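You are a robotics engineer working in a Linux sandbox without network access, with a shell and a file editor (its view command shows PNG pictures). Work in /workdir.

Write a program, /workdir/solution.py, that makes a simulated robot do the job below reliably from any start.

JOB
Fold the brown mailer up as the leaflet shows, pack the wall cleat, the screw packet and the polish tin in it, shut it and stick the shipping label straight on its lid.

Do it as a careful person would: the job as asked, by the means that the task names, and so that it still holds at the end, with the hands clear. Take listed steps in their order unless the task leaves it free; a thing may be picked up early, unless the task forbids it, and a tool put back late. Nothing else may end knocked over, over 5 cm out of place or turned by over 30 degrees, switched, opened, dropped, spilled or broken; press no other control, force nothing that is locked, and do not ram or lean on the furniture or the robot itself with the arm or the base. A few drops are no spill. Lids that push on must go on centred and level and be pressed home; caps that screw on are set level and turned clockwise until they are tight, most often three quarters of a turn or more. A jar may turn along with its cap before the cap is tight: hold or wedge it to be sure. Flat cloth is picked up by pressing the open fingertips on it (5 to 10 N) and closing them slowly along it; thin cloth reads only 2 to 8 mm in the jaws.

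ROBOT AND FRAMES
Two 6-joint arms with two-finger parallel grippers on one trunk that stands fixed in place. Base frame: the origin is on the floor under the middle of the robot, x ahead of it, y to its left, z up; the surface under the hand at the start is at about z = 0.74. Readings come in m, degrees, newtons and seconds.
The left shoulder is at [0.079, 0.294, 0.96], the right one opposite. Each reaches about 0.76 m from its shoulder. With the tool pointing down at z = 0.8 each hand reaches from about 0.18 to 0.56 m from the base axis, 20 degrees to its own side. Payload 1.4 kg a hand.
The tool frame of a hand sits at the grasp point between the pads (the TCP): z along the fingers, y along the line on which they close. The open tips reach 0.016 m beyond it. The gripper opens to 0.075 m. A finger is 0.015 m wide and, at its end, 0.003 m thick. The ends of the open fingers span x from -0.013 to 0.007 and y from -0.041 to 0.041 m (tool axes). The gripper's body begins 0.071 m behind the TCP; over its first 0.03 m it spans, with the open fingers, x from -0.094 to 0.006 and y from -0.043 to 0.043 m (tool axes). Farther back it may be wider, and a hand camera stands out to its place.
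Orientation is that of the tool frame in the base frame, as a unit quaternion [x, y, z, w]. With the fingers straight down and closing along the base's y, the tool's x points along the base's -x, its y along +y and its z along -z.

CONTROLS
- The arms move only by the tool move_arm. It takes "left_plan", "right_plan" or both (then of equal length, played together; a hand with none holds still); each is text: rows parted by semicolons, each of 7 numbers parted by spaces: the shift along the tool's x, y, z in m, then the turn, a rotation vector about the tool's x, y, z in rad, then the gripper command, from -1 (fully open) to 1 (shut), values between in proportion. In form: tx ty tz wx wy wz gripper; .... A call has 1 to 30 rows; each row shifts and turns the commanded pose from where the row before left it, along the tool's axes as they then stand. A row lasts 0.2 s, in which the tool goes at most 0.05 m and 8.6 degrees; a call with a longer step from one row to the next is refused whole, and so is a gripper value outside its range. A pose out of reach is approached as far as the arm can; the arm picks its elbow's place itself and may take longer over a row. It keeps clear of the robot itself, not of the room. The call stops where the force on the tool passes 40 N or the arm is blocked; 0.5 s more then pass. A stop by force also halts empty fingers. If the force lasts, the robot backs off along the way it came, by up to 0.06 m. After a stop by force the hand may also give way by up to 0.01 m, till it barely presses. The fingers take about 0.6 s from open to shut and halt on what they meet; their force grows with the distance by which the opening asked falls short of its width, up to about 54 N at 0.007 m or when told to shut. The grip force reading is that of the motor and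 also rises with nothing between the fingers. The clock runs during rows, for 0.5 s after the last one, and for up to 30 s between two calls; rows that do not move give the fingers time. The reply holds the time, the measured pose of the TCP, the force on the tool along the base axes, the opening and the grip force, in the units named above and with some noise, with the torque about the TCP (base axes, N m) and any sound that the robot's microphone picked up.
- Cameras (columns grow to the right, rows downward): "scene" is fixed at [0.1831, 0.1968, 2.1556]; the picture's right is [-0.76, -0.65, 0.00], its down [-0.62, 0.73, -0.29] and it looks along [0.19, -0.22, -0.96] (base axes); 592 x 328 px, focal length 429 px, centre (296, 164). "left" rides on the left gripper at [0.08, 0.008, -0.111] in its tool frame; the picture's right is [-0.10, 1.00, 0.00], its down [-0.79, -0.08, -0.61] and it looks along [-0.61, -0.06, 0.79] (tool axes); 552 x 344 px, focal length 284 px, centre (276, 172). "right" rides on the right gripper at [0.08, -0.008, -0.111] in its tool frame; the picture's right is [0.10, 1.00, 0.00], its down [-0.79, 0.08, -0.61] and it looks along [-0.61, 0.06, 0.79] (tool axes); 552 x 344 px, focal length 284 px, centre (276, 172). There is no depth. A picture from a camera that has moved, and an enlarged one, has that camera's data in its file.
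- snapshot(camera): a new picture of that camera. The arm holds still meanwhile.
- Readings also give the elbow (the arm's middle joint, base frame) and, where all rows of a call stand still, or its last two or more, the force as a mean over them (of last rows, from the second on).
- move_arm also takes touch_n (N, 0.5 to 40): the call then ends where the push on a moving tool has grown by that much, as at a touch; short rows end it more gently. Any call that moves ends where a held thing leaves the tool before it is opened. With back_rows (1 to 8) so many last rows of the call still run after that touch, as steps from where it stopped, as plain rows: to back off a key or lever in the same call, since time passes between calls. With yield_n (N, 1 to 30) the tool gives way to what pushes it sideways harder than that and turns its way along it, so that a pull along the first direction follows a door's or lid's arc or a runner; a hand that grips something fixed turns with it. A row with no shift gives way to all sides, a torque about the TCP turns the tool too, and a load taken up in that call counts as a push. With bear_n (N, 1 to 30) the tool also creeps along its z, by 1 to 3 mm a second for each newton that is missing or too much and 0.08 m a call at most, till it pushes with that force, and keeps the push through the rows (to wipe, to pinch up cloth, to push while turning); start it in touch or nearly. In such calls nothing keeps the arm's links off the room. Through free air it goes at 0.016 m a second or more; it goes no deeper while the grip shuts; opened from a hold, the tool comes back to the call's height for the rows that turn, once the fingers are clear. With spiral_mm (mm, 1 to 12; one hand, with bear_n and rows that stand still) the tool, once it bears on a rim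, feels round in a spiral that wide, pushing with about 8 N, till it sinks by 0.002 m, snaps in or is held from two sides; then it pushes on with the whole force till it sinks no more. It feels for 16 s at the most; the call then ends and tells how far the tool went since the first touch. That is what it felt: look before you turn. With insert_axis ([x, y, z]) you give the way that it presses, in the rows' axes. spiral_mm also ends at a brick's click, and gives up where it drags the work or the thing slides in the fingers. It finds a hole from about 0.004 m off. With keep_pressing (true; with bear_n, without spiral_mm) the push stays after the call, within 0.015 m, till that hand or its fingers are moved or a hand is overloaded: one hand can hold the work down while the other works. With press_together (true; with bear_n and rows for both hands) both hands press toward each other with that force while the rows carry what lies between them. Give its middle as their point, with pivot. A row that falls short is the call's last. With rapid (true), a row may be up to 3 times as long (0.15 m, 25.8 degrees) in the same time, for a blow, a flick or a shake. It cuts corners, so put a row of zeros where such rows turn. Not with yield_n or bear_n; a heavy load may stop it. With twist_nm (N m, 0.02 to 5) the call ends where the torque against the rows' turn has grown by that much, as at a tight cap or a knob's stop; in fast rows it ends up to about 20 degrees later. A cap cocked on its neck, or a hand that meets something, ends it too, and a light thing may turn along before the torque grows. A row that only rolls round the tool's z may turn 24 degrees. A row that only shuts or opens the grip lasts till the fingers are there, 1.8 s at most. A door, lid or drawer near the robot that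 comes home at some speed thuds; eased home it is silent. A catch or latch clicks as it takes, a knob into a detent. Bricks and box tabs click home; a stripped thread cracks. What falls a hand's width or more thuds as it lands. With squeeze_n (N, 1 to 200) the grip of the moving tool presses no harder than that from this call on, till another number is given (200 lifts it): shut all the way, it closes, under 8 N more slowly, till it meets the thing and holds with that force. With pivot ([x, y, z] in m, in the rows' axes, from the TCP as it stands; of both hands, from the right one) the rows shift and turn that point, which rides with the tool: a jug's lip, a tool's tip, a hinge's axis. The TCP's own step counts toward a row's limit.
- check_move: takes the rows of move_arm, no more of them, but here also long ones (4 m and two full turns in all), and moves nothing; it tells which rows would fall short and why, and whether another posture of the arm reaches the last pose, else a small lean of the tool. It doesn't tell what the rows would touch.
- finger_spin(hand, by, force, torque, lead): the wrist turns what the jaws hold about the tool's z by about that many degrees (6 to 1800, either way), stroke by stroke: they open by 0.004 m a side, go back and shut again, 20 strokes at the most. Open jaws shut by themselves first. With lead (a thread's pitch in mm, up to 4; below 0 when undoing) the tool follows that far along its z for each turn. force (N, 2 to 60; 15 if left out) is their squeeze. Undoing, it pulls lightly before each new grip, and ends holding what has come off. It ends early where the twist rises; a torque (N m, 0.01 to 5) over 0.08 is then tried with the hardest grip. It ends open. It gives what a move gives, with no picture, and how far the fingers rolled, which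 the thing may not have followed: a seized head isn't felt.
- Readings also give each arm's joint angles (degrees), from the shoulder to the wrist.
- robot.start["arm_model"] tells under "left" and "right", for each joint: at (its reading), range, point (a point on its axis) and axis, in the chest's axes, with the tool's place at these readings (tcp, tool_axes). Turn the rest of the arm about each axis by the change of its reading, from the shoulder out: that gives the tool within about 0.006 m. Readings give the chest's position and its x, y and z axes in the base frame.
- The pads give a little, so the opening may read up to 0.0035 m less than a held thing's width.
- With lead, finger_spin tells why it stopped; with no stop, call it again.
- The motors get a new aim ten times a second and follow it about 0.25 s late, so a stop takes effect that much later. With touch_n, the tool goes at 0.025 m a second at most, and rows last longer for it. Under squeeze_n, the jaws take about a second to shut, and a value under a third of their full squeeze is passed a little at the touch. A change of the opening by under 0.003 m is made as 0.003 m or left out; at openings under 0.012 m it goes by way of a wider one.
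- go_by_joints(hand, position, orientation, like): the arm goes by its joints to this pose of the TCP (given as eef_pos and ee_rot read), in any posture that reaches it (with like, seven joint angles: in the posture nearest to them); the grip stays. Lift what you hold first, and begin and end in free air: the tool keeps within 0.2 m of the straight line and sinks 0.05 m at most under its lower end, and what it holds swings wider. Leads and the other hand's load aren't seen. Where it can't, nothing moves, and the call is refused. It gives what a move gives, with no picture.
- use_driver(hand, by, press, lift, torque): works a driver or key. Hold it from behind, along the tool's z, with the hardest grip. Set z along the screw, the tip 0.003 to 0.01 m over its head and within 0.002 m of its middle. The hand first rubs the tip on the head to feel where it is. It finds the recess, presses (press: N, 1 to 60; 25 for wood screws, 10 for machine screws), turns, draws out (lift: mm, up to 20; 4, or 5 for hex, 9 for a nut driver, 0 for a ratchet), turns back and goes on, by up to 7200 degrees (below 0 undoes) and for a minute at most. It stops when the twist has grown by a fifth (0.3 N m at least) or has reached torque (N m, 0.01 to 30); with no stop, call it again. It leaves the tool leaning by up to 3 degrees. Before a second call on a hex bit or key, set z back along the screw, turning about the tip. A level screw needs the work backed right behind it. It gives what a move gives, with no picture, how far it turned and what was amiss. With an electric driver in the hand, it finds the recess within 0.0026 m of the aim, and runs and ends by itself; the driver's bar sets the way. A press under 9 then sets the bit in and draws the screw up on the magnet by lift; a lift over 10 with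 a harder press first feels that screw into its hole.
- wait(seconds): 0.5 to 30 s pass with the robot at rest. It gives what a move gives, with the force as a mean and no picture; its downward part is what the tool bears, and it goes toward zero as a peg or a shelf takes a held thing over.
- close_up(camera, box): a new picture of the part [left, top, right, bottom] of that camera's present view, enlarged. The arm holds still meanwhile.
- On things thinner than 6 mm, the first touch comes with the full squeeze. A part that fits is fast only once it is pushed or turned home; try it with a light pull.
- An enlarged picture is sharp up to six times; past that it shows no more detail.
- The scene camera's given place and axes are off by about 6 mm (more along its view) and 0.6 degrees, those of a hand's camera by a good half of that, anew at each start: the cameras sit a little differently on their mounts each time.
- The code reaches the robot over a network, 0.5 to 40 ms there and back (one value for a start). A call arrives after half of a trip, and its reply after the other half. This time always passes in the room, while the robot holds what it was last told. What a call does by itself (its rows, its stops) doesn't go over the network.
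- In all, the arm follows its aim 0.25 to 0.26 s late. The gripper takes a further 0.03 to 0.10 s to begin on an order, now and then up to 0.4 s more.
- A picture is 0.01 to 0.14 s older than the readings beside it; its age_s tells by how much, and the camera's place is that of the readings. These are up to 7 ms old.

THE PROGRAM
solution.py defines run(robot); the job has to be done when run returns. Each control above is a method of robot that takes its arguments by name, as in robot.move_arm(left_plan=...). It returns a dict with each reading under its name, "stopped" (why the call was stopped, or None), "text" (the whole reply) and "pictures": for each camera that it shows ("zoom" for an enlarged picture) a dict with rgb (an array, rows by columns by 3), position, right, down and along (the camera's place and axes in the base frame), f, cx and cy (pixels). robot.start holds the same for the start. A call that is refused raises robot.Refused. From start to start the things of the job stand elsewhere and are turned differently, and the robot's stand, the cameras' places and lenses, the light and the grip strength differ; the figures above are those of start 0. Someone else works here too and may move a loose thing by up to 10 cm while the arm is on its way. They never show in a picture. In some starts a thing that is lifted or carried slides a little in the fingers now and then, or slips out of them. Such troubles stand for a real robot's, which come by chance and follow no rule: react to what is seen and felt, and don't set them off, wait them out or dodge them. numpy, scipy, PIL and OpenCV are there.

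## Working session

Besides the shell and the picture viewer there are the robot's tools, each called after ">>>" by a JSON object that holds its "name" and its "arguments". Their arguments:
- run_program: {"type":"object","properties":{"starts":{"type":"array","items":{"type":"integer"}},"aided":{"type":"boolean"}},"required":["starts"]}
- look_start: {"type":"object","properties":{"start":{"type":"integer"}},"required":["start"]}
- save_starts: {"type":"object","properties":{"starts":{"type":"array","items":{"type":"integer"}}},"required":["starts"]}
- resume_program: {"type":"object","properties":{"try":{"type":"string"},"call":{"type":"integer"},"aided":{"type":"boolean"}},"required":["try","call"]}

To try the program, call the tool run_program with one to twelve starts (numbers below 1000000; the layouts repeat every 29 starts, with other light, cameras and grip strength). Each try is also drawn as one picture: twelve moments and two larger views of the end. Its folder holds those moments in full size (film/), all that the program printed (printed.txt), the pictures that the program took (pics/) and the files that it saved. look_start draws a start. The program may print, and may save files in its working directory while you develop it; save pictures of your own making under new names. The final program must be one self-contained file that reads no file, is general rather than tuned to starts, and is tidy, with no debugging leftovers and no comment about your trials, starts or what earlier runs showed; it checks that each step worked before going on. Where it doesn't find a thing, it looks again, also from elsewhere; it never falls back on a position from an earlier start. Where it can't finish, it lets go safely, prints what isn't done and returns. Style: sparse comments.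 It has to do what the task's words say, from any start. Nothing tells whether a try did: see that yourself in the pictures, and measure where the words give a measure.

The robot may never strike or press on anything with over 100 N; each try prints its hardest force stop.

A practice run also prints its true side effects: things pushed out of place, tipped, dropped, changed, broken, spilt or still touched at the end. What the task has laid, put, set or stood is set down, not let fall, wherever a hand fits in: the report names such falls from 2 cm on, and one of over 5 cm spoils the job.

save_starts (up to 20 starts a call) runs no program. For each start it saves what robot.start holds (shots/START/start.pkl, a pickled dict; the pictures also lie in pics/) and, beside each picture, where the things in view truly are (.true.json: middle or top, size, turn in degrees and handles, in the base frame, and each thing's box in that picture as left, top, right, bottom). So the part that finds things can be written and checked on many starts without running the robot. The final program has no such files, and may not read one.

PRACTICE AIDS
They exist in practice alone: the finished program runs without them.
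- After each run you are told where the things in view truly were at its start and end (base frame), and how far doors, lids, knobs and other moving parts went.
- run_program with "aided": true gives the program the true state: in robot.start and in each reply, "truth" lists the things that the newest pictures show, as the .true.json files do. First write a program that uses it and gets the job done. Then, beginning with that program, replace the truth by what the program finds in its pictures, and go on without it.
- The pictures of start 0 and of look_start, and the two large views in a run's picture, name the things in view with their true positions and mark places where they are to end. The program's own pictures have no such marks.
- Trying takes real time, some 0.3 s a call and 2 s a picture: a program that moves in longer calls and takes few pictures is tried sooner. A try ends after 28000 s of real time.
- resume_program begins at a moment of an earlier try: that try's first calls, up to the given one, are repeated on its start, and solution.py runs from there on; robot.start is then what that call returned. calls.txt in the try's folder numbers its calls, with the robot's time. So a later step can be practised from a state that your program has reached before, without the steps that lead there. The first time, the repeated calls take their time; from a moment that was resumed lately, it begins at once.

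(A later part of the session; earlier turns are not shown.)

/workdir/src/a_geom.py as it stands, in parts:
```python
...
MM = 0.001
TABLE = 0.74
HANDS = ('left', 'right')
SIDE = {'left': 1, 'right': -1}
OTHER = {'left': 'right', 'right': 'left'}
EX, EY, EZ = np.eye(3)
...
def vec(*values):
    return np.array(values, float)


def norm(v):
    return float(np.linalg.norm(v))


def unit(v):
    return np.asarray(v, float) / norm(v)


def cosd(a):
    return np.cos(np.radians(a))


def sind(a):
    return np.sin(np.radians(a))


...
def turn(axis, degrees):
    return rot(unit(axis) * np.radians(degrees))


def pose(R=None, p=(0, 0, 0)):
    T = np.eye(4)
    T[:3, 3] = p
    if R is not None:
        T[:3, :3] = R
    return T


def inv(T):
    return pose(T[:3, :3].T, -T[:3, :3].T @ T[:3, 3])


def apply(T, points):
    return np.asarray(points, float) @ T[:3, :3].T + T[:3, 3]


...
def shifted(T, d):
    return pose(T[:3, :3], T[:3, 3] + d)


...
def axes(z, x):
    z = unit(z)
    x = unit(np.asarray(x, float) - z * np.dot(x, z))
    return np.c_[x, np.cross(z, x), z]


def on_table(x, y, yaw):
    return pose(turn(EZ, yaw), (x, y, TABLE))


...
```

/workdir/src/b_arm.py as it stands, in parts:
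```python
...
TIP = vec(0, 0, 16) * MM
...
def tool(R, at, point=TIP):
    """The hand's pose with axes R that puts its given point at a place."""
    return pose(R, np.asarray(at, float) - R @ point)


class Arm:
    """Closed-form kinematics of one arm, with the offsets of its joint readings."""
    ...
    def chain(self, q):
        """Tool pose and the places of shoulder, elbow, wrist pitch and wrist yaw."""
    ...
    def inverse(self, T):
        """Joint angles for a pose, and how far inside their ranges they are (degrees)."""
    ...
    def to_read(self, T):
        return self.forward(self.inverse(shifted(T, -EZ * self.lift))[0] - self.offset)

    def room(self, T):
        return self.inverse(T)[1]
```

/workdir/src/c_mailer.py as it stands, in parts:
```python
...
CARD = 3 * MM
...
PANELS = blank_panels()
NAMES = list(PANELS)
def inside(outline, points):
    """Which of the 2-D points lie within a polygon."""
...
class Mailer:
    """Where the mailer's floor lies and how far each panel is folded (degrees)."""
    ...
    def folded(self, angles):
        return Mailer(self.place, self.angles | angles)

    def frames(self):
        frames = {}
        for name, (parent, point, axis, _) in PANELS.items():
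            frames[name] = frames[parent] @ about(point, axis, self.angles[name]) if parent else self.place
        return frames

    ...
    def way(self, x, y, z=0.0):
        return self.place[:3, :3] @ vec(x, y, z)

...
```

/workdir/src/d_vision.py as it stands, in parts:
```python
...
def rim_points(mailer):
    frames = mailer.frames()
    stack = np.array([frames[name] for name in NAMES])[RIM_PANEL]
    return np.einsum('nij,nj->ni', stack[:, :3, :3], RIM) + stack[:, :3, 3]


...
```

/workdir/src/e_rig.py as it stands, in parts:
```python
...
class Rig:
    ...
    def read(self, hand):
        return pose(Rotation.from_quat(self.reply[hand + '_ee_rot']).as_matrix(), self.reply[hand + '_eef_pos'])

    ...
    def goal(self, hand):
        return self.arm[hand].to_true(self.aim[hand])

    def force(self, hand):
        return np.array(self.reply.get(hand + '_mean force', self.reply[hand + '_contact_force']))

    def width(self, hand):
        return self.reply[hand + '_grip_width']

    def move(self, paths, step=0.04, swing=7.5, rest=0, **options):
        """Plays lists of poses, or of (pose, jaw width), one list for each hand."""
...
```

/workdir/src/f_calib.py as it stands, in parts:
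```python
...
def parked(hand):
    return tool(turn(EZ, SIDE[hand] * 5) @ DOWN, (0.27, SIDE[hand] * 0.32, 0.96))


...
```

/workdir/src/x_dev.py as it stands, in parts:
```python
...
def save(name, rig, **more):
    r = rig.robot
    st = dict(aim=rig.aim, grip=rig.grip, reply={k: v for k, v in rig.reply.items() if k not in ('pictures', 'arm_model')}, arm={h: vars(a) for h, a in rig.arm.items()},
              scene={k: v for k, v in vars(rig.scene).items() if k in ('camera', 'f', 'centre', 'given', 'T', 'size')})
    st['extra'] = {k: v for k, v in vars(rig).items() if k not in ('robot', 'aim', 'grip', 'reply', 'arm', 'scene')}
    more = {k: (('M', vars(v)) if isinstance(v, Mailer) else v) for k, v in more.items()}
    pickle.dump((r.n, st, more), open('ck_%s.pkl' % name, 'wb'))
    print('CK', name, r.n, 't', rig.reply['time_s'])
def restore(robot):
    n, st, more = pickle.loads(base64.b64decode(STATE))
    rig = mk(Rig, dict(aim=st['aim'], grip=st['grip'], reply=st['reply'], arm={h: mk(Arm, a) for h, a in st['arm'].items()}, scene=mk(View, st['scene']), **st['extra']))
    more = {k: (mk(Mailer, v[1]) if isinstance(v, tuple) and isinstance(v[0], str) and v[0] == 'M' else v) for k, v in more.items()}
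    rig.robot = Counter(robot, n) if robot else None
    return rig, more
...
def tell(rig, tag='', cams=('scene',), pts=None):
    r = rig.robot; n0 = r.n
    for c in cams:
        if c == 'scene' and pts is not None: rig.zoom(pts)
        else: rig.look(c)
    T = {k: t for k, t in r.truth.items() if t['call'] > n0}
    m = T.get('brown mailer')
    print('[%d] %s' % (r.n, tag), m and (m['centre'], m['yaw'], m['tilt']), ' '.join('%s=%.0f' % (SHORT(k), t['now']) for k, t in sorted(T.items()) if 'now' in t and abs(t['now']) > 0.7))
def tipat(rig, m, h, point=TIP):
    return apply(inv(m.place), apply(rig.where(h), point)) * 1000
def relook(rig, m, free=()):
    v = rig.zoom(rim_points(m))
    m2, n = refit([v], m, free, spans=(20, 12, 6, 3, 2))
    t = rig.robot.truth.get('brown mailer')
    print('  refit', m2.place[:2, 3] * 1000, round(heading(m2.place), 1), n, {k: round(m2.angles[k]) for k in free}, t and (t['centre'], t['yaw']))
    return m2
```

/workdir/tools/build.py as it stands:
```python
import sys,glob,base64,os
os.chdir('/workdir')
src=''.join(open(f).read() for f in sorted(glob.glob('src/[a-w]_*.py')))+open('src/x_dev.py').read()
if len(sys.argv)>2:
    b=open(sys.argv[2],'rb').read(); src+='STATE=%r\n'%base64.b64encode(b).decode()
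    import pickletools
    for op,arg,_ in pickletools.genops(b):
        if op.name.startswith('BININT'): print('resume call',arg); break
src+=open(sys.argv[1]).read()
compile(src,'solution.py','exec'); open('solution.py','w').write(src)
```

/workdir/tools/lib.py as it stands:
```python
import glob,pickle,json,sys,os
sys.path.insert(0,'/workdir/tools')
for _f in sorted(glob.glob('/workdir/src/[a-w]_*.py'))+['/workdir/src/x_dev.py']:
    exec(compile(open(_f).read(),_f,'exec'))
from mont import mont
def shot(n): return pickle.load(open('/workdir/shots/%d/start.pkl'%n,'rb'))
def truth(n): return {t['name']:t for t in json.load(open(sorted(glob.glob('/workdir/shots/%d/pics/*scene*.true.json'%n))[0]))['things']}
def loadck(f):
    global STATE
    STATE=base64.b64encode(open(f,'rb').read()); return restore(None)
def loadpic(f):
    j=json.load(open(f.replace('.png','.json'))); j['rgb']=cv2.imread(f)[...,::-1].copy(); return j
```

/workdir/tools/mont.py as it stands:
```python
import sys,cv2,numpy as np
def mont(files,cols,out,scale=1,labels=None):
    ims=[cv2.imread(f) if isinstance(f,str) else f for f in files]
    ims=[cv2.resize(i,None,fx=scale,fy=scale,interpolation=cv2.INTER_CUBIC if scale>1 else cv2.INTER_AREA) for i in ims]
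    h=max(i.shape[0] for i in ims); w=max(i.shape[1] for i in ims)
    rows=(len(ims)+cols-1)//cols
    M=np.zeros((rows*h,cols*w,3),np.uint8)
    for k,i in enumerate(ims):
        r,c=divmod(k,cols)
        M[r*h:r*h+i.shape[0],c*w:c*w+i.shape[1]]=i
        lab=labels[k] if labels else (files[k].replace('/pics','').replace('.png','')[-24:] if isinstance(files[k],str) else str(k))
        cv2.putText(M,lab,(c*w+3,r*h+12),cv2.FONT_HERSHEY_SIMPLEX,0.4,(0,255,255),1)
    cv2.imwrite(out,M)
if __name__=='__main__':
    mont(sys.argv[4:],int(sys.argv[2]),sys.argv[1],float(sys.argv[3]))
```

View /workdir/v/a.png

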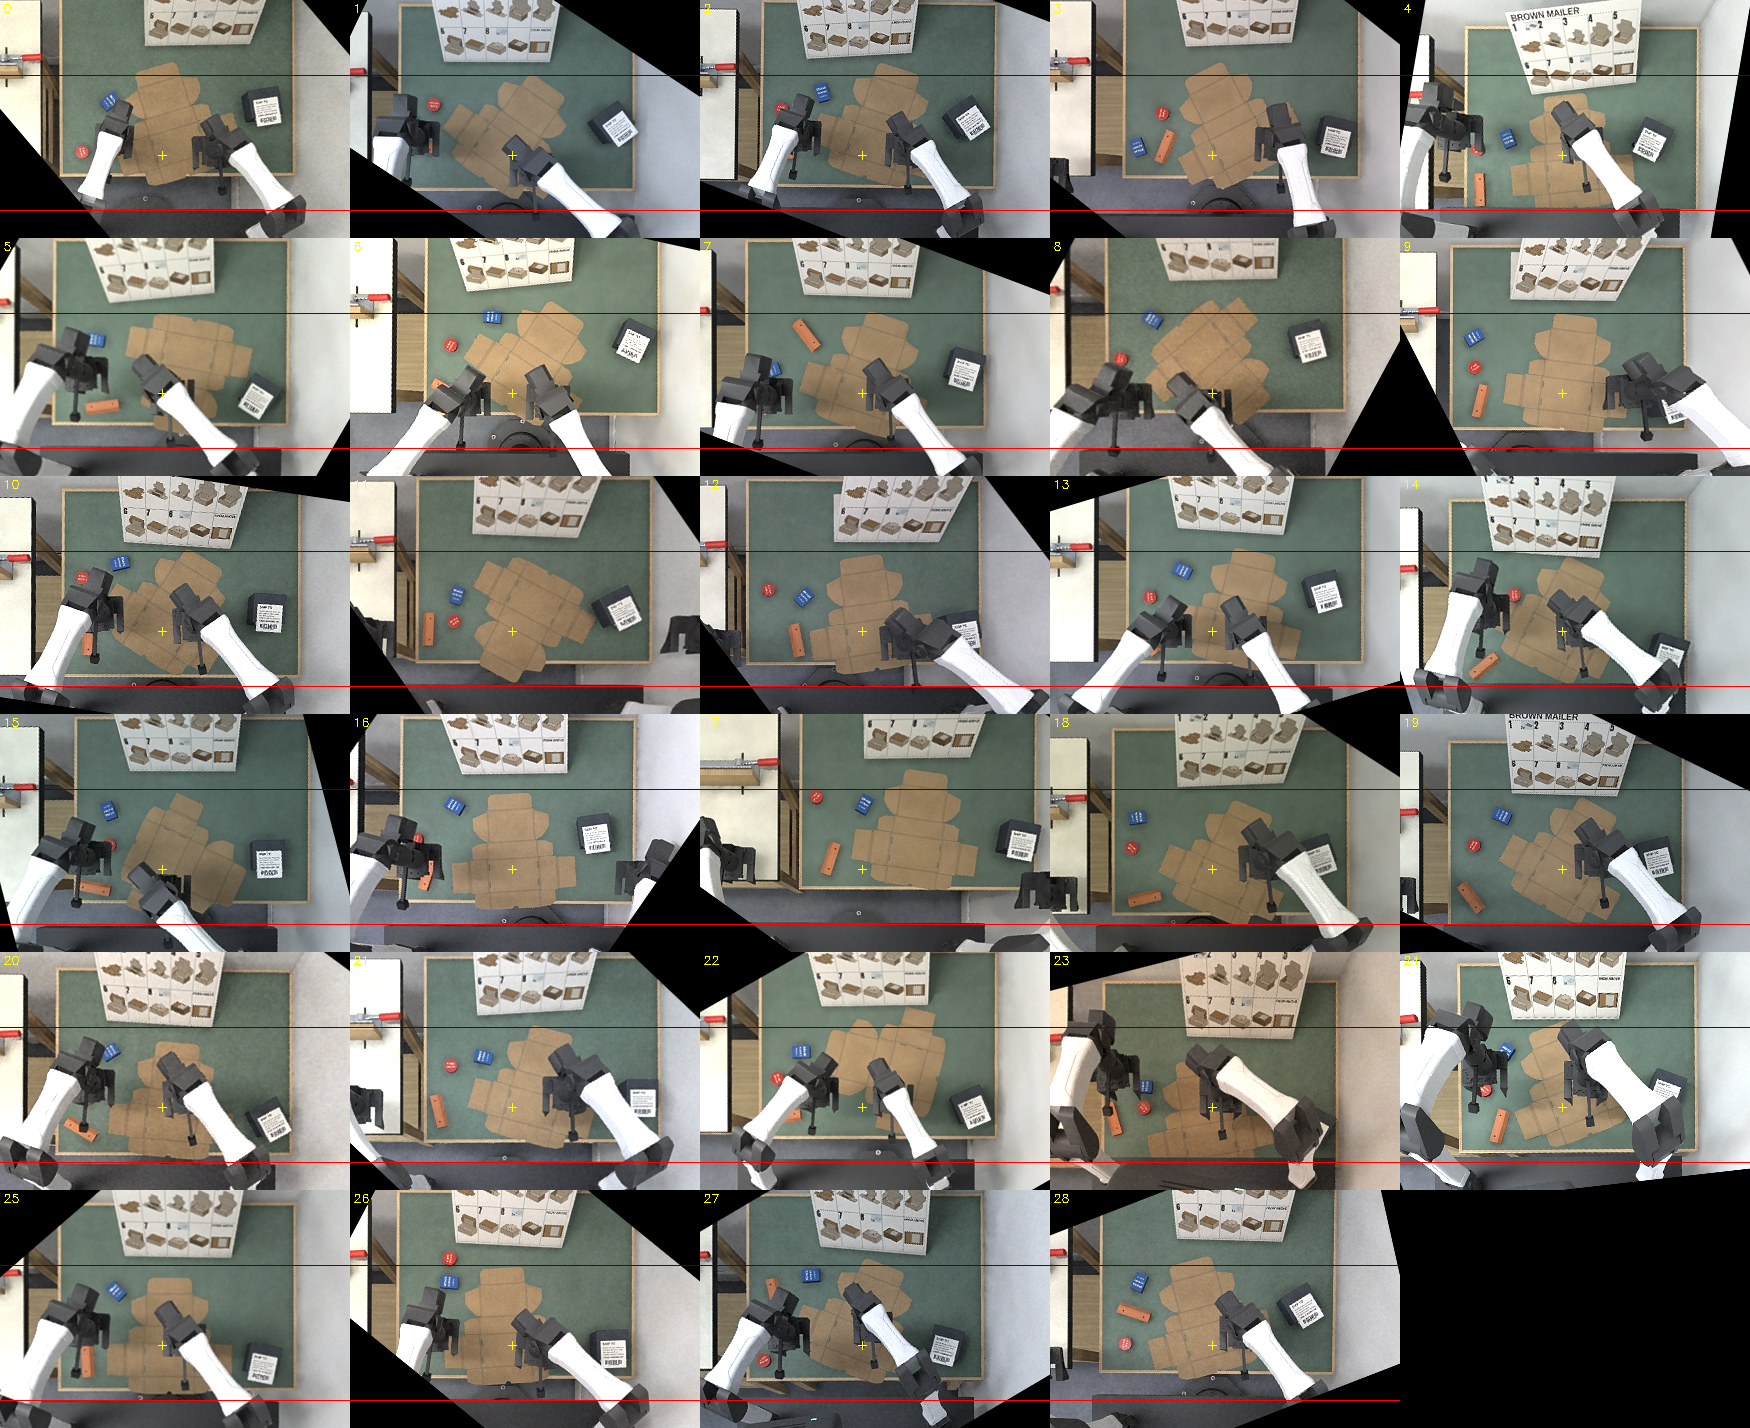

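```bash
cd /workdir && cat >> tools/lib.py <<'EOF'

# ---- offline collision model
def _seg(a,b,n): return np.linspace(np.array(a,float),np.array(b,float),n)
def _finger():
    P=[]
    for z in list(np.arange(16,-20,-4.0))+list(np.arange(-20,-65,-7.0)):
        xm=np.interp(-z,[-16,-8,0,12,24,35,42,49,54,64],[-6,-12,-22,-34,-46,-58,-68,-82,-94,-94]); t=np.interp(-z,[-16,55],[2.5,20])
        for x in np.linspace(xm,6,max(2,int((6-xm)/10)+1)):
            P+= [(x,0,z),(x,t,z)]
    return np.array(P)
FING=_finger()
BODY=np.array([(x,y,z) for x in np.linspace(-94,6,8) for y in np.linspace(-45,45,7) for z in (-64,-80,-95)]
  +[(-44+30*cosd(a),30*sind(a),z) for a in range(0,360,30) for z in (-105,-125,-145)]
  +[(80+a,b,-111+c) for a in (-15,15) for b in (-21,0,21) for c in (-15,15)]+[(x,y,-111) for x in range(-10,80,12) for y in (-6,6)],float)
def hand_pts(T,w,fingers=True):
    F=[FING*(1,s,1)+(0,s*w*500,0) for s in (-1,1)]
    if fingers=='only': return apply(T,np.vstack(F)*MM)
    if not fingers: F=[f[f[:,2]<-20] for f in F]
    return apply(T,np.vstack(F+[BODY])*MM)
def arm_balls(arm,T):
    q,_=arm.inverse(arm.to_read(T)); _,(s,e,p,w),R4=arm.chain(q)
    C=np.vstack([_seg(e,p,7),_seg(p,w,3),w+R4[:,2]*0.04,w-R4[:,2]*0.03]); return C,np.r_[[0.035]*7,[0.036]*3,0.033,0.033]
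def poly_dist(o,p):
    a,b=o,np.roll(o,-1,0); d=b-a
    t=np.clip(((p[:,None]-a)*d).sum(-1)/(d*d).sum(-1),0,1)
    return np.linalg.norm(p[:,None]-a-t[...,None]*d,axis=-1).min(1)*~inside(o,p)
def panel_gaps(m,P,r=0,names=None):
    fr=m.frames(); out={}
    for n in names or NAMES:
        q=apply(inv(fr[n]),P); out[n]=float((np.hypot(poly_dist(PANELS[n][3],q[:,:2]),q[:,2]-CARD/2)-CARD/2-r).min())*1000
    return out
def body_gap(P,r=0): return float((np.maximum(P[:,0]-0.162,P[:,2]-0.862)-r).min())*1000
def report(arm,T,w,m=None,skip=(),fingers=True):
    H=hand_pts(T,w,fingers); C,r=arm_balls(arm,T)
    o=dict(room=arm.room(arm.to_read(T)),table=min((hand_pts(T,w,False)[:,2]-TABLE).min(),(C[:,2]-r-TABLE).min())*1000,body=min(body_gap(H),body_gap(C[5:],r[5:])))
    if m is not None:
        names=[n for n in NAMES if n not in skip]
        g=panel_gaps(m,H,names=names); g2=panel_gaps(m,C,r,names=names); g={k:min(g[k],g2[k]) for k in g}
        k=min(g,key=g.get); o[k]=g[k]
    return o
def fmt(o): return ' '.join('%s=%.0f'%kv for kv in o.items())
def arms_gap(arms,Ts,ws):
    S=[]
    for h in HANDS:
        H=hand_pts(Ts[h],ws[h]); C,r=arm_balls(arms[h],Ts[h]); S.append((np.vstack([H,C]),np.r_[np.zeros(len(H)),r]))
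    from scipy.spatial.distance import cdist
    return float((cdist(S[0][0],S[1][0])-S[0][1][:,None]-S[1][1]).min())*1000
def draw(m,hands,eye,at,arms=None,f=700,size=(460,360),label=''):
    """hands: list of (hand,T,w); eye, at in mailer mm"""
    eye,at=m.at(*eye),m.at(*at); z=unit(at-eye); x=unit(np.cross(z,EZ if abs(z[2])<0.99 else m.way(0,1))); C=inv(pose(np.c_[x,np.cross(z,x),z],eye))
    im=np.full((size[1],size[0],3),(90,120,80),np.uint8); zb=np.full(im.shape[:2],0.0)
    U,V=np.meshgrid((np.arange(size[0])-size[0]/2)/f,(np.arange(size[1])-size[1]/2)/f)
    def face(P,col):
        q=apply(C,P); n=np.cross(q[1]-q[0],q[2]-q[0])
        for k in range(3,len(q)):
            if norm(n)<1e-9: n=np.cross(q[1]-q[0],q[k]-q[0])
        if norm(n)<1e-12 or q[:,2].min()<0.02: return
        n=unit(n); px=np.round((q[:,:2]/q[:,2:]*f+np.array(size)/2)*16).astype(np.int32)
        mk=np.zeros(im.shape[:2],np.uint8); cv2.fillPoly(mk,[px],1,shift=4); cv2.polylines(mk,[px],True,2,shift=4)
        iz=(n[0]*U+n[1]*V+n[2])/(n@q[0]+1e-12); iz=np.clip(iz,1/q[:,2].max(),1/q[:,2].min()); ok=(mk>0)&(iz>zb-1e-4); zb[ok]=iz[ok]
        im[ok]=np.array(col)*(0.6+0.4*abs(n@unit((0.3,-0.5,-0.8)))); im[ok&(mk==2)]=np.array(col)*0.45
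    def prism(T,A,B,col):
        A,B=apply(T,np.array(A,float)),apply(T,np.array(B,float)); face(A,col); face(B,col)
        for i in range(len(A)): face(np.array([A[i-1],A[i],B[i]]),col); face(np.array([A[i-1],B[i],B[i-1]]),col)
    def box(T,lo,hi,col): prism(T,*[[vec(x,y,z)*MM for x,y in ((lo[0],lo[1]),(hi[0],lo[1]),(hi[0],hi[1]),(lo[0],hi[1]))] for z in (lo[2],hi[2])],col)
    for n,T in m.frames().items():
        o=PANELS[n][3]
        for zz,col in ((0,(110,150,200)),(CARD,(130,190,235))): face(apply(T,np.c_[o,np.full(len(o),zz)]),col)
    for h,T,w in hands:
        col=(200,120,120) if h=='left' else (120,120,210)
        ol=[(6,16),(-6,16),(-22,0),(-58,-35),(-94,-54),(-94,-64),(6,-64)]
        for s in (-1,1): prism(T,[vec(x,s*w*500,z)*MM for x,z in ol],[vec(x,s*(w*500+2.5+(16-z)*17.5/71),z)*MM for x,z in ol],col)
        box(T,(-94,-45,-95),(6,45,-64),col); box(T,(-70,-26,-190),(-18,26,-95),col); box(T,(66,-14,-125),(94,14,-97),(60,60,60)); box(T,(-18,-4,-115),(66,4,-107),(60,60,60))
    cv2.putText(im,label,(3,size[1]-5),cv2.FONT_HERSHEY_SIMPLEX,0.4,(255,255,255),1)
    return im
ARMS={h:Arm(h,shot(16)) for h in HANDS}
EOF
cat > /tmp/p.py <<'EOF'
exec(open('/workdir/tools/lib.py').read())
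arm=ARMS['left']
def pinch(m,th,eps,psi,wall='back',flip=1,pt=(-135,108)):
    sy=1 if wall=='back' else -1
    m=m.folded({wall:th,'left %s ear'%wall:eps}); F=m.frames()['left %s ear'%wall]
    R=F[:3,:3]@axes(vec(cosd(psi),-sy*sind(psi),0),vec(0,-sy*flip,0))
    return m,tool(R,apply(F,vec(pt[0],sy*pt[1],1.5)*MM),vec(0,0,6)*MM)
for wall in ('back','front'):
 for X0 in (0.30,0.38):
  m=Mailer(on_table(X0,0,-90))
  for flip in (1,-1):
   for psi in (15,30,45,60):
    row=[]
    for th in range(0,181,15):
        best=(-99,0)
        for eps in range(0,71,10):
            mm,T=pinch(m,th,eps,psi,wall,flip); o=report(arm,T,0.003)
            best=max(best,(min(o['room'],o['table']-5,o['body']),eps))
        row.append('%3.0f/%-2d'%best if best[0]>0 else '   .  ')
    print(wall,X0,flip,psi,' '.join(row))
EOF
python3 /tmp/p.py
```

```text
back 0.3 1 15  32/60  55/60  57/70  41/40  23/70  11/70    .      .      .      .      .      .      .  
back 0.3 1 30   1/60  29/60  52/60  56/70  41/40  25/30   8/60   2/0     .      .      .      .      .  
back 0.3 1 45    .      .    27/60  50/60  57/40  49/20  44/0   30/0   15/0    2/0     .      .      .  
back 0.3 1 60    .      .      .    26/60  48/60  58/20  52/0   34/0   18/0    5/0     .      .      .  
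back 0.3 -1 15    .      .      .      .      .      .      .      .      .      .      .      .      .  
back 0.3 -1 30    .      .      .      .      .      .      .      .      .      .      .      .      .  
back 0.3 -1 45    .      .      .     2/10   9/10  10/10  16/0    9/0     .      .      .      .      .  
back 0.3 -1 60    .      .      .    11/10  22/0   20/0   19/0   18/0   18/0    4/0     .      .      .  
back 0.38 1 15    .    39/60  63/60  58/70  40/70  11/70    .      .      .      .      .      .      .  
back 0.38 1 30    .      .    36/60  63/60  58/50  38/70   8/70   2/0     .      .      .      .      .  
back 0.38 1 45    .      .      .    35/60  61/60  59/40  44/30  37/0   27/0   15/0     .      .      .  
back 0.38 1 60    .      .      .      .    35/70  61/60  63/20  49/0   36/0   23/0     .      .      .  
back 0.38 -1 15    .      .      .      .      .      .      .      .      .      .      .      .      .  
back 0.38 -1 30    .      .      .      .      .      .      .      .      .      .      .      .      .  
back 0.38 -1 45    .      .      .     2/10   9/10  11/10  16/0    9/0     .      .      .      .      .  
back 0.38 -1 60    .      .      .      .    11/10  22/0   21/0   21/0   21/0    4/0     .      .      .  
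front 0.3 1 15    .      .      .      .      .      .      .      .      .      .      .      .      .  
front 0.3 1 30    .      .      .      .      .    15/20   8/20   2/0     .      .      .      .      .  
front 0.3 1 45    .      .      .      .     3/50  16/30  29/20  31/0   27/0   15/0    1/0     .      .  
front 0.3 1 60    .      .      .      .      .    10/50  30/20  42/10  45/0   25/0    5/0     .      .  
front 0.3 -1 15    .    12/70  34/70  42/70  20/70    .      .      .      .      .      .      .      .  
front 0.3 -1 30    .      .    22/70  40/70  42/60  19/70    .      .      .      .      .      .      .  
front 0.3 -1 45    .      .      .    28/70  43/70  44/60  16/70   9/0     .      .      .      .      .  
front 0.3 -1 60    .      .      .     3/70  31/70  49/70  43/50  28/10  19/0    4/0     .      .      .  
front 0.38 1 15    .      .      .      .      .      .      .      .      .      .      .      .      .  
front 0.38 1 30    .      .      .     9/20  13/20  10/20   8/10   2/0     .      .      .      .      .  
front 0.38 1 45    .      .     2/60  11/40  17/20  26/10  36/10  37/0   27/0   15/0     .      .      .  
front 0.38 1 60    .      .      .     9/50  22/30  33/20  44/10  52/0   30/0    7/0     .      .      .  
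front 0.38 -1 15    .    22/70  51/60  36/60  14/60    .      .      .      .      .      .      .      .  
front 0.38 -1 30    .      .    32/70  54/60  34/60  13/60    .      .      .      .      .      .      .  
front 0.38 -1 45    .      .    10/70  45/70  54/50  39/50  16/50   9/0     .      .      .      .      .  
front 0.38 -1 60    .      .      .    24/70  56/70  53/40  43/30  31/10  21/0    4/0     .      .      .  
```

```bash
cd /workdir && cat > src/g_fold.py <<'EOF'


# ---------------------------------------------------------------- folding

BELOW = -4


class Side:
    """One hand's view of the mailer, in mm: u points from the middle to the hand's side, y to the lid, z up."""

    def __init__(self, rig, mailer, hand):
        self.rig, self.mailer, self.hand, self.s = rig, mailer, hand, -SIDE[hand]

    def at(self, u, y, z, panel='floor'):
        return self.mailer.at(self.s * u, y, z, panel)

    def facing(self, inward=0, away=0, yaw=0):
        """Hand axes: the fingers point inward and away by these angles; at yaw 0 they close along u."""
        R = turn(EY, self.s * inward) @ turn(EX, away) @ turn(EZ, self.s * yaw) @ axes(-EZ, -EY)
        return self.mailer.place[:3, :3] @ R

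    def tip(self, R, u, y, z, out=0):
        """The pose with the fingertips' middle, or the point out mm toward the outer finger, at a place."""
        return tool(R, self.at(u, y, z), TIP + EY * SIDE[self.hand] * out * MM)

    def go(self, *path, **options):
        self.rig.go(self.hand, *path, **options)


def arc(hinge, radius, angle):
    return hinge + radius * cosd(angle), radius * sind(angle)


def hold_down(side, R, u, y, jaw=0, depth=7):
    side.go((side.tip(R, u, y, 40), jaw), rest=1)
    side.go(side.tip(R, u, y, 3 - depth), step=0.012, rest=1)


def crease_back_ear(rig, mailer, hand):
    side, other = Side(rig, mailer, hand), Side(rig, mailer, OTHER[hand])
    hold_down(other, other.facing(20, 10), 60, 96)
    R = side.facing(12)
    side.go((side.tip(R, 167, 96, 40, 20), 0.04), rest=1)
    side.go(side.tip(R, 167, 96, BELOW, 20), step=0.012, rest=1)
    side.go(*[side.tip(R, u - 16, 96, z + BELOW, 20) for u, z in (arc(100.4, 61, a) for a in range(0, 61, 10))],
            step=0.006)
    dbg('lifted', side)
    R = side.facing(30)
    side.go(side.tip(side.facing(12), 165, 96, 45, 20), (side.tip(R, 180, 96, 30), 0), side.tip(R, 175, 96, 6),
            step=0.015, rest=1)
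    dbg('out', side)
    side.go(*[side.tip(R, u, 96, z) for u, z in ((152, 6), (135, 20), (105, 36), (75, 34), (58, 22), (52, 8), (52, -4))],
            step=0.012, rest=2)
    dbg('flat', side)
    side.go(side.tip(R, 52, 96, 20), side.tip(R, 62, 96, 55), side.tip(R, 100, 96, 85), step=0.02)
    dbg('free', side)
    rig.move({h: [shifted(rig.goal(h), EZ * 0.08), parked(h)] for h in HANDS})
EOF
cat >> src/x_dev.py <<'EOF'
def dbg(tag, side, cam=None):
    rig, h = side.rig, side.hand
    p = tipat(rig, side.mailer, h) * (side.s, 1, 1)
    print(tag, h[0], p, rig.force(h), 'w%.1f' % (rig.width(h) * 1000), end=' ')
    tell(rig, '', cams=(cam or h,))
EOF
cat > src/x1.py <<'EOF'
def run(robot):
    rig,st=restore(robot); m=st['m']
    for h in HANDS:
        crease_back_ear(rig,m,h)
        m=relook(rig,m.folded({h+' back ear':93}),[h+' back ear'])
    tell(rig,'',pts=rim_points(m))
    save('ears',rig,m=m)
EOF
python3 tools/build.py src/x1.py runs/008_start16/ck_cal.pkl
```

```text
resume call 37
```

>>> {"name": "resume_program", "arguments": {"try": "008_start16", "call": 37, "aided": true}}

```text
start 16: the program ran to its end; ended at 91 s after 29 calls; force stops 0; side effects: none; picture: runs/022_start16/film.png
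truly, at the start (base frame, m): brown mailer middle [0.359, -0.008, 0.741], turned -86.0 degrees; wall cleat middle [0.361, 0.336, 0.748], turned 73.0 degrees; brown mailer inside top [0.363, -0.008, 0.743], turned -86.0 degrees; screw packet middle [0.631, 0.23, 0.748], turned -30.0 degrees; polish tin middle [0.496, 0.379, 0.748], turned -11.0 degrees; shipping label middle [0.49, -0.328, 0.815], turned -81.0 degrees; brown mailer left inner wall middle [0.345, 0.204, 0.741], turned to 0.0 degrees (shut 90.0, open 0.0); brown mailer left wall top middle [0.347, 0.167, 0.741], turned to 0.0 degrees (shut 90.0, open 0.0); brown mailer left outer wall middle [0.35, 0.129, 0.741], turned to 0.0 degrees (shut 90.0, open 0.0); brown mailer left front ear middle [0.252, 0.114, 0.741], turned to -0.0 degrees (shut 90.0, open 0.0); brown mailer left back ear middle [0.449, 0.128, 0.741], turned to 0.0 degrees (shut 90.0, open 0.0); brown mailer right inner wall middle [0.373, -0.221, 0.741], turned to 0.0 degrees (shut 90.0, open 0.0); label feeder middle [0.522, -0.323, 0.777], turned -81.0 degrees; brown mailer left lid wing middle [0.55, 0.123, 0.741], turned to 0.0 degrees (shut 90.0, open 0.0); brown mailer front wall middle [0.26, -0.015, 0.741], turned to 0.0 degrees (shut 90.0, open 0.0); brown mailer right wall top middle [0.371, -0.184, 0.741], turned to 0.0 degrees (shut 90.0, open 0.0)
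truly, at the end (base frame, m): brown mailer middle [0.364, -0.013, 0.742], turned -88.0 degrees; wall cleat middle [0.361, 0.336, 0.748], turned 73.0 degrees; brown mailer inside top [0.368, -0.013, 0.743], turned -88.0 degrees; screw packet middle [0.631, 0.23, 0.748], turned -30.0 degrees; polish tin middle [0.496, 0.379, 0.748], turned -11.0 degrees; shipping label middle [0.49, -0.328, 0.815], turned -81.0 degrees; brown mailer left inner wall middle [0.355, 0.2, 0.742], turned to -0.0 degrees (shut 90.0, open 0.0); brown mailer right inner wall middle [0.373, -0.226, 0.742], turned to -0.0 degrees (shut 90.0, open 0.0); brown mailer left wall top middle [0.357, 0.163, 0.742], turned to -0.0 degrees (shut 90.0, open 0.0); brown mailer right wall top middle [0.372, -0.189, 0.742], turned to -0.0 degrees (shut 90.0, open 0.0); brown mailer right front ear middle [0.271, -0.147, 0.742], turned to 0.0 degrees (shut 90.0, open 0.0); brown mailer left front ear middle [0.26, 0.112, 0.742], turned to 0.0 degrees (shut 90.0, open 0.0); brown mailer right outer wall middle [0.37, -0.151, 0.742], turned to 0.0 degrees (shut 90.0, open 0.0); brown mailer left outer wall middle [0.358, 0.125, 0.742], turned to 0.0 degrees (shut 90.0, open 0.0); label feeder middle [0.522, -0.323, 0.777], turned -81.0 degrees; brown mailer left back ear middle [0.459, 0.084, 0.77], turned to 103.9 degrees (shut 90.0, open 0.0)
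truly, parts that move: brown mailer left inner wall turns from 90 (shut) to 0 (open) degrees: 0 at the start, 0 to 0 on the way, -0 at the end; brown mailer left wall top turns from 90 (shut) to 0 (open) degrees: 0 at the start, 0 to 0 on the way, -0 at the end; brown mailer left outer wall turns from 90 (shut) to 0 (open) degrees: 0 at the start, 0 to 0 on the way, 0 at the end; brown mailer left front ear turns from 90 (shut) to 0 (open) degrees: -0 at the start, -0 to -0 on the way, 0 at the end; brown mailer left back ear turns from 90 (shut) to 0 (open) degrees: 0 at the start, 0 to 172 on the way, 103.9 at the end; brown mailer right inner wall turns from 90 (shut) to 0 (open) degrees: 0 at the start, 0 to 0 on the way, -0 at the end; brown mailer left lid wing turns from 90 (shut) to 0 (open) degrees: 0 at the start, 0 to 0.1 on the way, 0.1 at the end; brown mailer front wall turns from 90 (shut) to 0 (open) degrees: 0 at the start, 0 to 0 on the way, -0 at the end
lifted l [114.9  95.1  50.8] [0.3 6.9 3.2] w40.3 [43]  ([0.359, -0.008, 0.742], -86.0, 0) Lback ear=53
out l [175.8  97.1   8.3] [-0.2 -0.8  2.2] w0.0 [45]  ([0.359, -0.008, 0.742], -86.0, 0) Lback ear=22
flat l [55.5 91.2  5.6] [-4.3  8.9 16.6] w0.0 [47]  ([0.359, -0.008, 0.742], -86.0, 0) Lback ear=172
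free l [100.7  98.5  81.3] [ 5.9 -1.9 -2.7] w0.0 [49]  ([0.359, -0.008, 0.742], -86.0, 0) Lback ear=92
  refit [358.7  -1.7] -84.9 410 {'left back ear': 93} ([0.359, -0.008, 0.742], -86.0)
lifted r [119.1  94.1  51. ] [ 2.3 -8.8  5.8] w40.7 [57]  ([0.364, -0.012, 0.742], -87.0, 0) Lback ear=172 Rback ear=52
out r [175.4  94.5   8.1] [-1.9 -0.5  1.6] w0.0 [59]  ([0.364, -0.012, 0.742], -87.0, 0) Lback ear=172 Rback ear=22
flat r [54.9 92.1  8.1] [-3.5 -9.7 17. ] w0.0 [61]  ([0.364, -0.012, 0.742], -87.0, 0) Lback ear=172 Rback ear=172
free r [98.7 98.2 81.6] [ 0.  -0.5 -1.1] w0.0 [63]  ([0.364, -0.012, 0.742], -87.0, 0) Lback ear=172 Rback ear=92
  refit [363.8  -6.4] -86.3 378 {'right back ear': 96} ([0.364, -0.013, 0.742], -88.0)
[66]  ([0.364, -0.013, 0.742], -88.0, 0) Lback ear=104
CK ears 66 t 90.7
```

```bash
cd /workdir && ls -la . src tools runs | head -100 && wc -l src/*.py tools/*.py
```

```text
.:
total 80
drwxr-xr-x  9 agent agent  4096 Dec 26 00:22 .
drwxr-xr-x 22 root  root   4096 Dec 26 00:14 ..
drwxr-xr-x  2 agent agent  4096 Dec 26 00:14 pics
drwxr-xr-x 23 agent agent  4096 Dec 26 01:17 runs
drwxr-xr-x 31 agent agent  4096 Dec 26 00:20 shots
-rw-r--r--  1 agent agent 43064 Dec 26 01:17 solution.py
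drwxr-xr-x  2 agent agent  4096 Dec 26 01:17 src
drwxr-xr-x  3 agent agent  4096 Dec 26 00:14 start0
drwxr-xr-x  2 agent agent  4096 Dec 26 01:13 tools
drwxr-xr-x  2 agent agent  4096 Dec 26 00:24 v

runs:
total 92
drwxr-xr-x 23 agent agent 4096 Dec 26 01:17 .
drwxr-xr-x  9 agent agent 4096 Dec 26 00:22 ..
drwxr-xr-x  4 agent agent 4096 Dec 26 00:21 003_start1
drwxr-xr-x  4 agent agent 4096 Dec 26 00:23 004_start1
drwxr-xr-x  4 agent agent 4096 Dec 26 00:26 005_start24
drwxr-xr-x  4 agent agent 4096 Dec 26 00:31 006_start16
drwxr-xr-x  4 agent agent 4096 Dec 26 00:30 006_start26
drwxr-xr-x  4 agent agent 4096 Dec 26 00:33 007_start16
drwxr-xr-x  4 agent agent 4096 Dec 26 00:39 008_start16
drwxr-xr-x  4 agent agent 4096 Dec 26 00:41 009_start16
drwxr-xr-x  4 agent agent 4096 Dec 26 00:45 010_start16
drwxr-xr-x  4 agent agent 4096 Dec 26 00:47 011_start16
drwxr-xr-x  4 agent agent 4096 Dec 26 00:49 012_start16
drwxr-xr-x  4 agent agent 4096 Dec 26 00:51 013_start16
drwxr-xr-x  4 agent agent 4096 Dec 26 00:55 014_start16
drwxr-xr-x  3 agent agent 4096 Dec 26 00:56 015_start16
drwxr-xr-x  4 agent agent 4096 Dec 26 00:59 016_start16
drwxr-xr-x  4 agent agent 4096 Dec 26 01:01 017_start16
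drwxr-xr-x  4 agent agent 4096 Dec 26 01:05 018_start16
drwxr-xr-x  4 agent agent 4096 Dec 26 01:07 019_start16
drwxr-xr-x  4 agent agent 4096 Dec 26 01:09 020_start16
drwxr-xr-x  3 agent agent 4096 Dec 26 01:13 021_start16
drwxr-xr-x  4 agent agent 4096 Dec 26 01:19 022_start16

src:
total 64
drwxr-xr-x 2 agent agent 4096 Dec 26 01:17 .
drwxr-xr-x 9 agent agent 4096 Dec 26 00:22 ..
-rw-r--r-- 1 agent agent 2093 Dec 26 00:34 a_geom.py
-rw-r--r-- 1 agent agent 3180 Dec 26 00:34 b_arm.py
-rw-r--r-- 1 agent agent 4789 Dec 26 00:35 c_mailer.py
-rw-r--r-- 1 agent agent 8658 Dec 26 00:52 d_vision.py
-rw-r--r-- 1 agent agent 4474 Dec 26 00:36 e_rig.py
-rw-r--r-- 1 agent agent 4056 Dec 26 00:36 f_calib.py
-rw-r--r-- 1 agent agent 2344 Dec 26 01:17 g_fold.py
-rw-r--r-- 1 agent agent  233 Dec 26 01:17 x1.py
-rw-r--r-- 1 agent agent 1709 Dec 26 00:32 x_base.py
-rw-r--r-- 1 agent agent 3172 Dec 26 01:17 x_dev.py

tools:
total 44
drwxr-xr-x 2 agent agent 4096 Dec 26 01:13 .
drwxr-xr-x 9 agent agent 4096 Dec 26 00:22 ..
-rw-r--r-- 1 agent agent  491 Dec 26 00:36 build.py
-rw-r--r-- 1 agent agent 1111 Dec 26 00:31 cal1.py
-rw-r--r-- 1 agent agent 1642 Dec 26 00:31 cal2.py
-rw-r--r-- 1 agent agent 3223 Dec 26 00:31 fit0.py
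-rw-r--r-- 1 agent agent 1393 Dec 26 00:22 kin.py
-rw-r--r-- 1 agent agent 5510 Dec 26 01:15 lib.py
-rw-r--r-- 1 agent agent  850 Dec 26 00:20 mont.py
-rw-r--r-- 1 agent agent  869 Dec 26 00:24 rect.py
  108 src/a_geom.py
   75 src/b_arm.py
  109 src/c_mailer.py
  174 src/d_vision.py
  103 src/e_rig.py
   84 src/f_calib.py
   57 src/g_fold.py
    7 src/x1.py
   32 src/x_base.py
   55 src/x_dev.py
   10 tools/build.py
   21 tools/cal1.py
   32 tools/cal2.py
   52 tools/fit0.py
   30 tools/kin.py
   88 tools/lib.py
   15 tools/mont.py
   15 tools/rect.py
 1067 total
```

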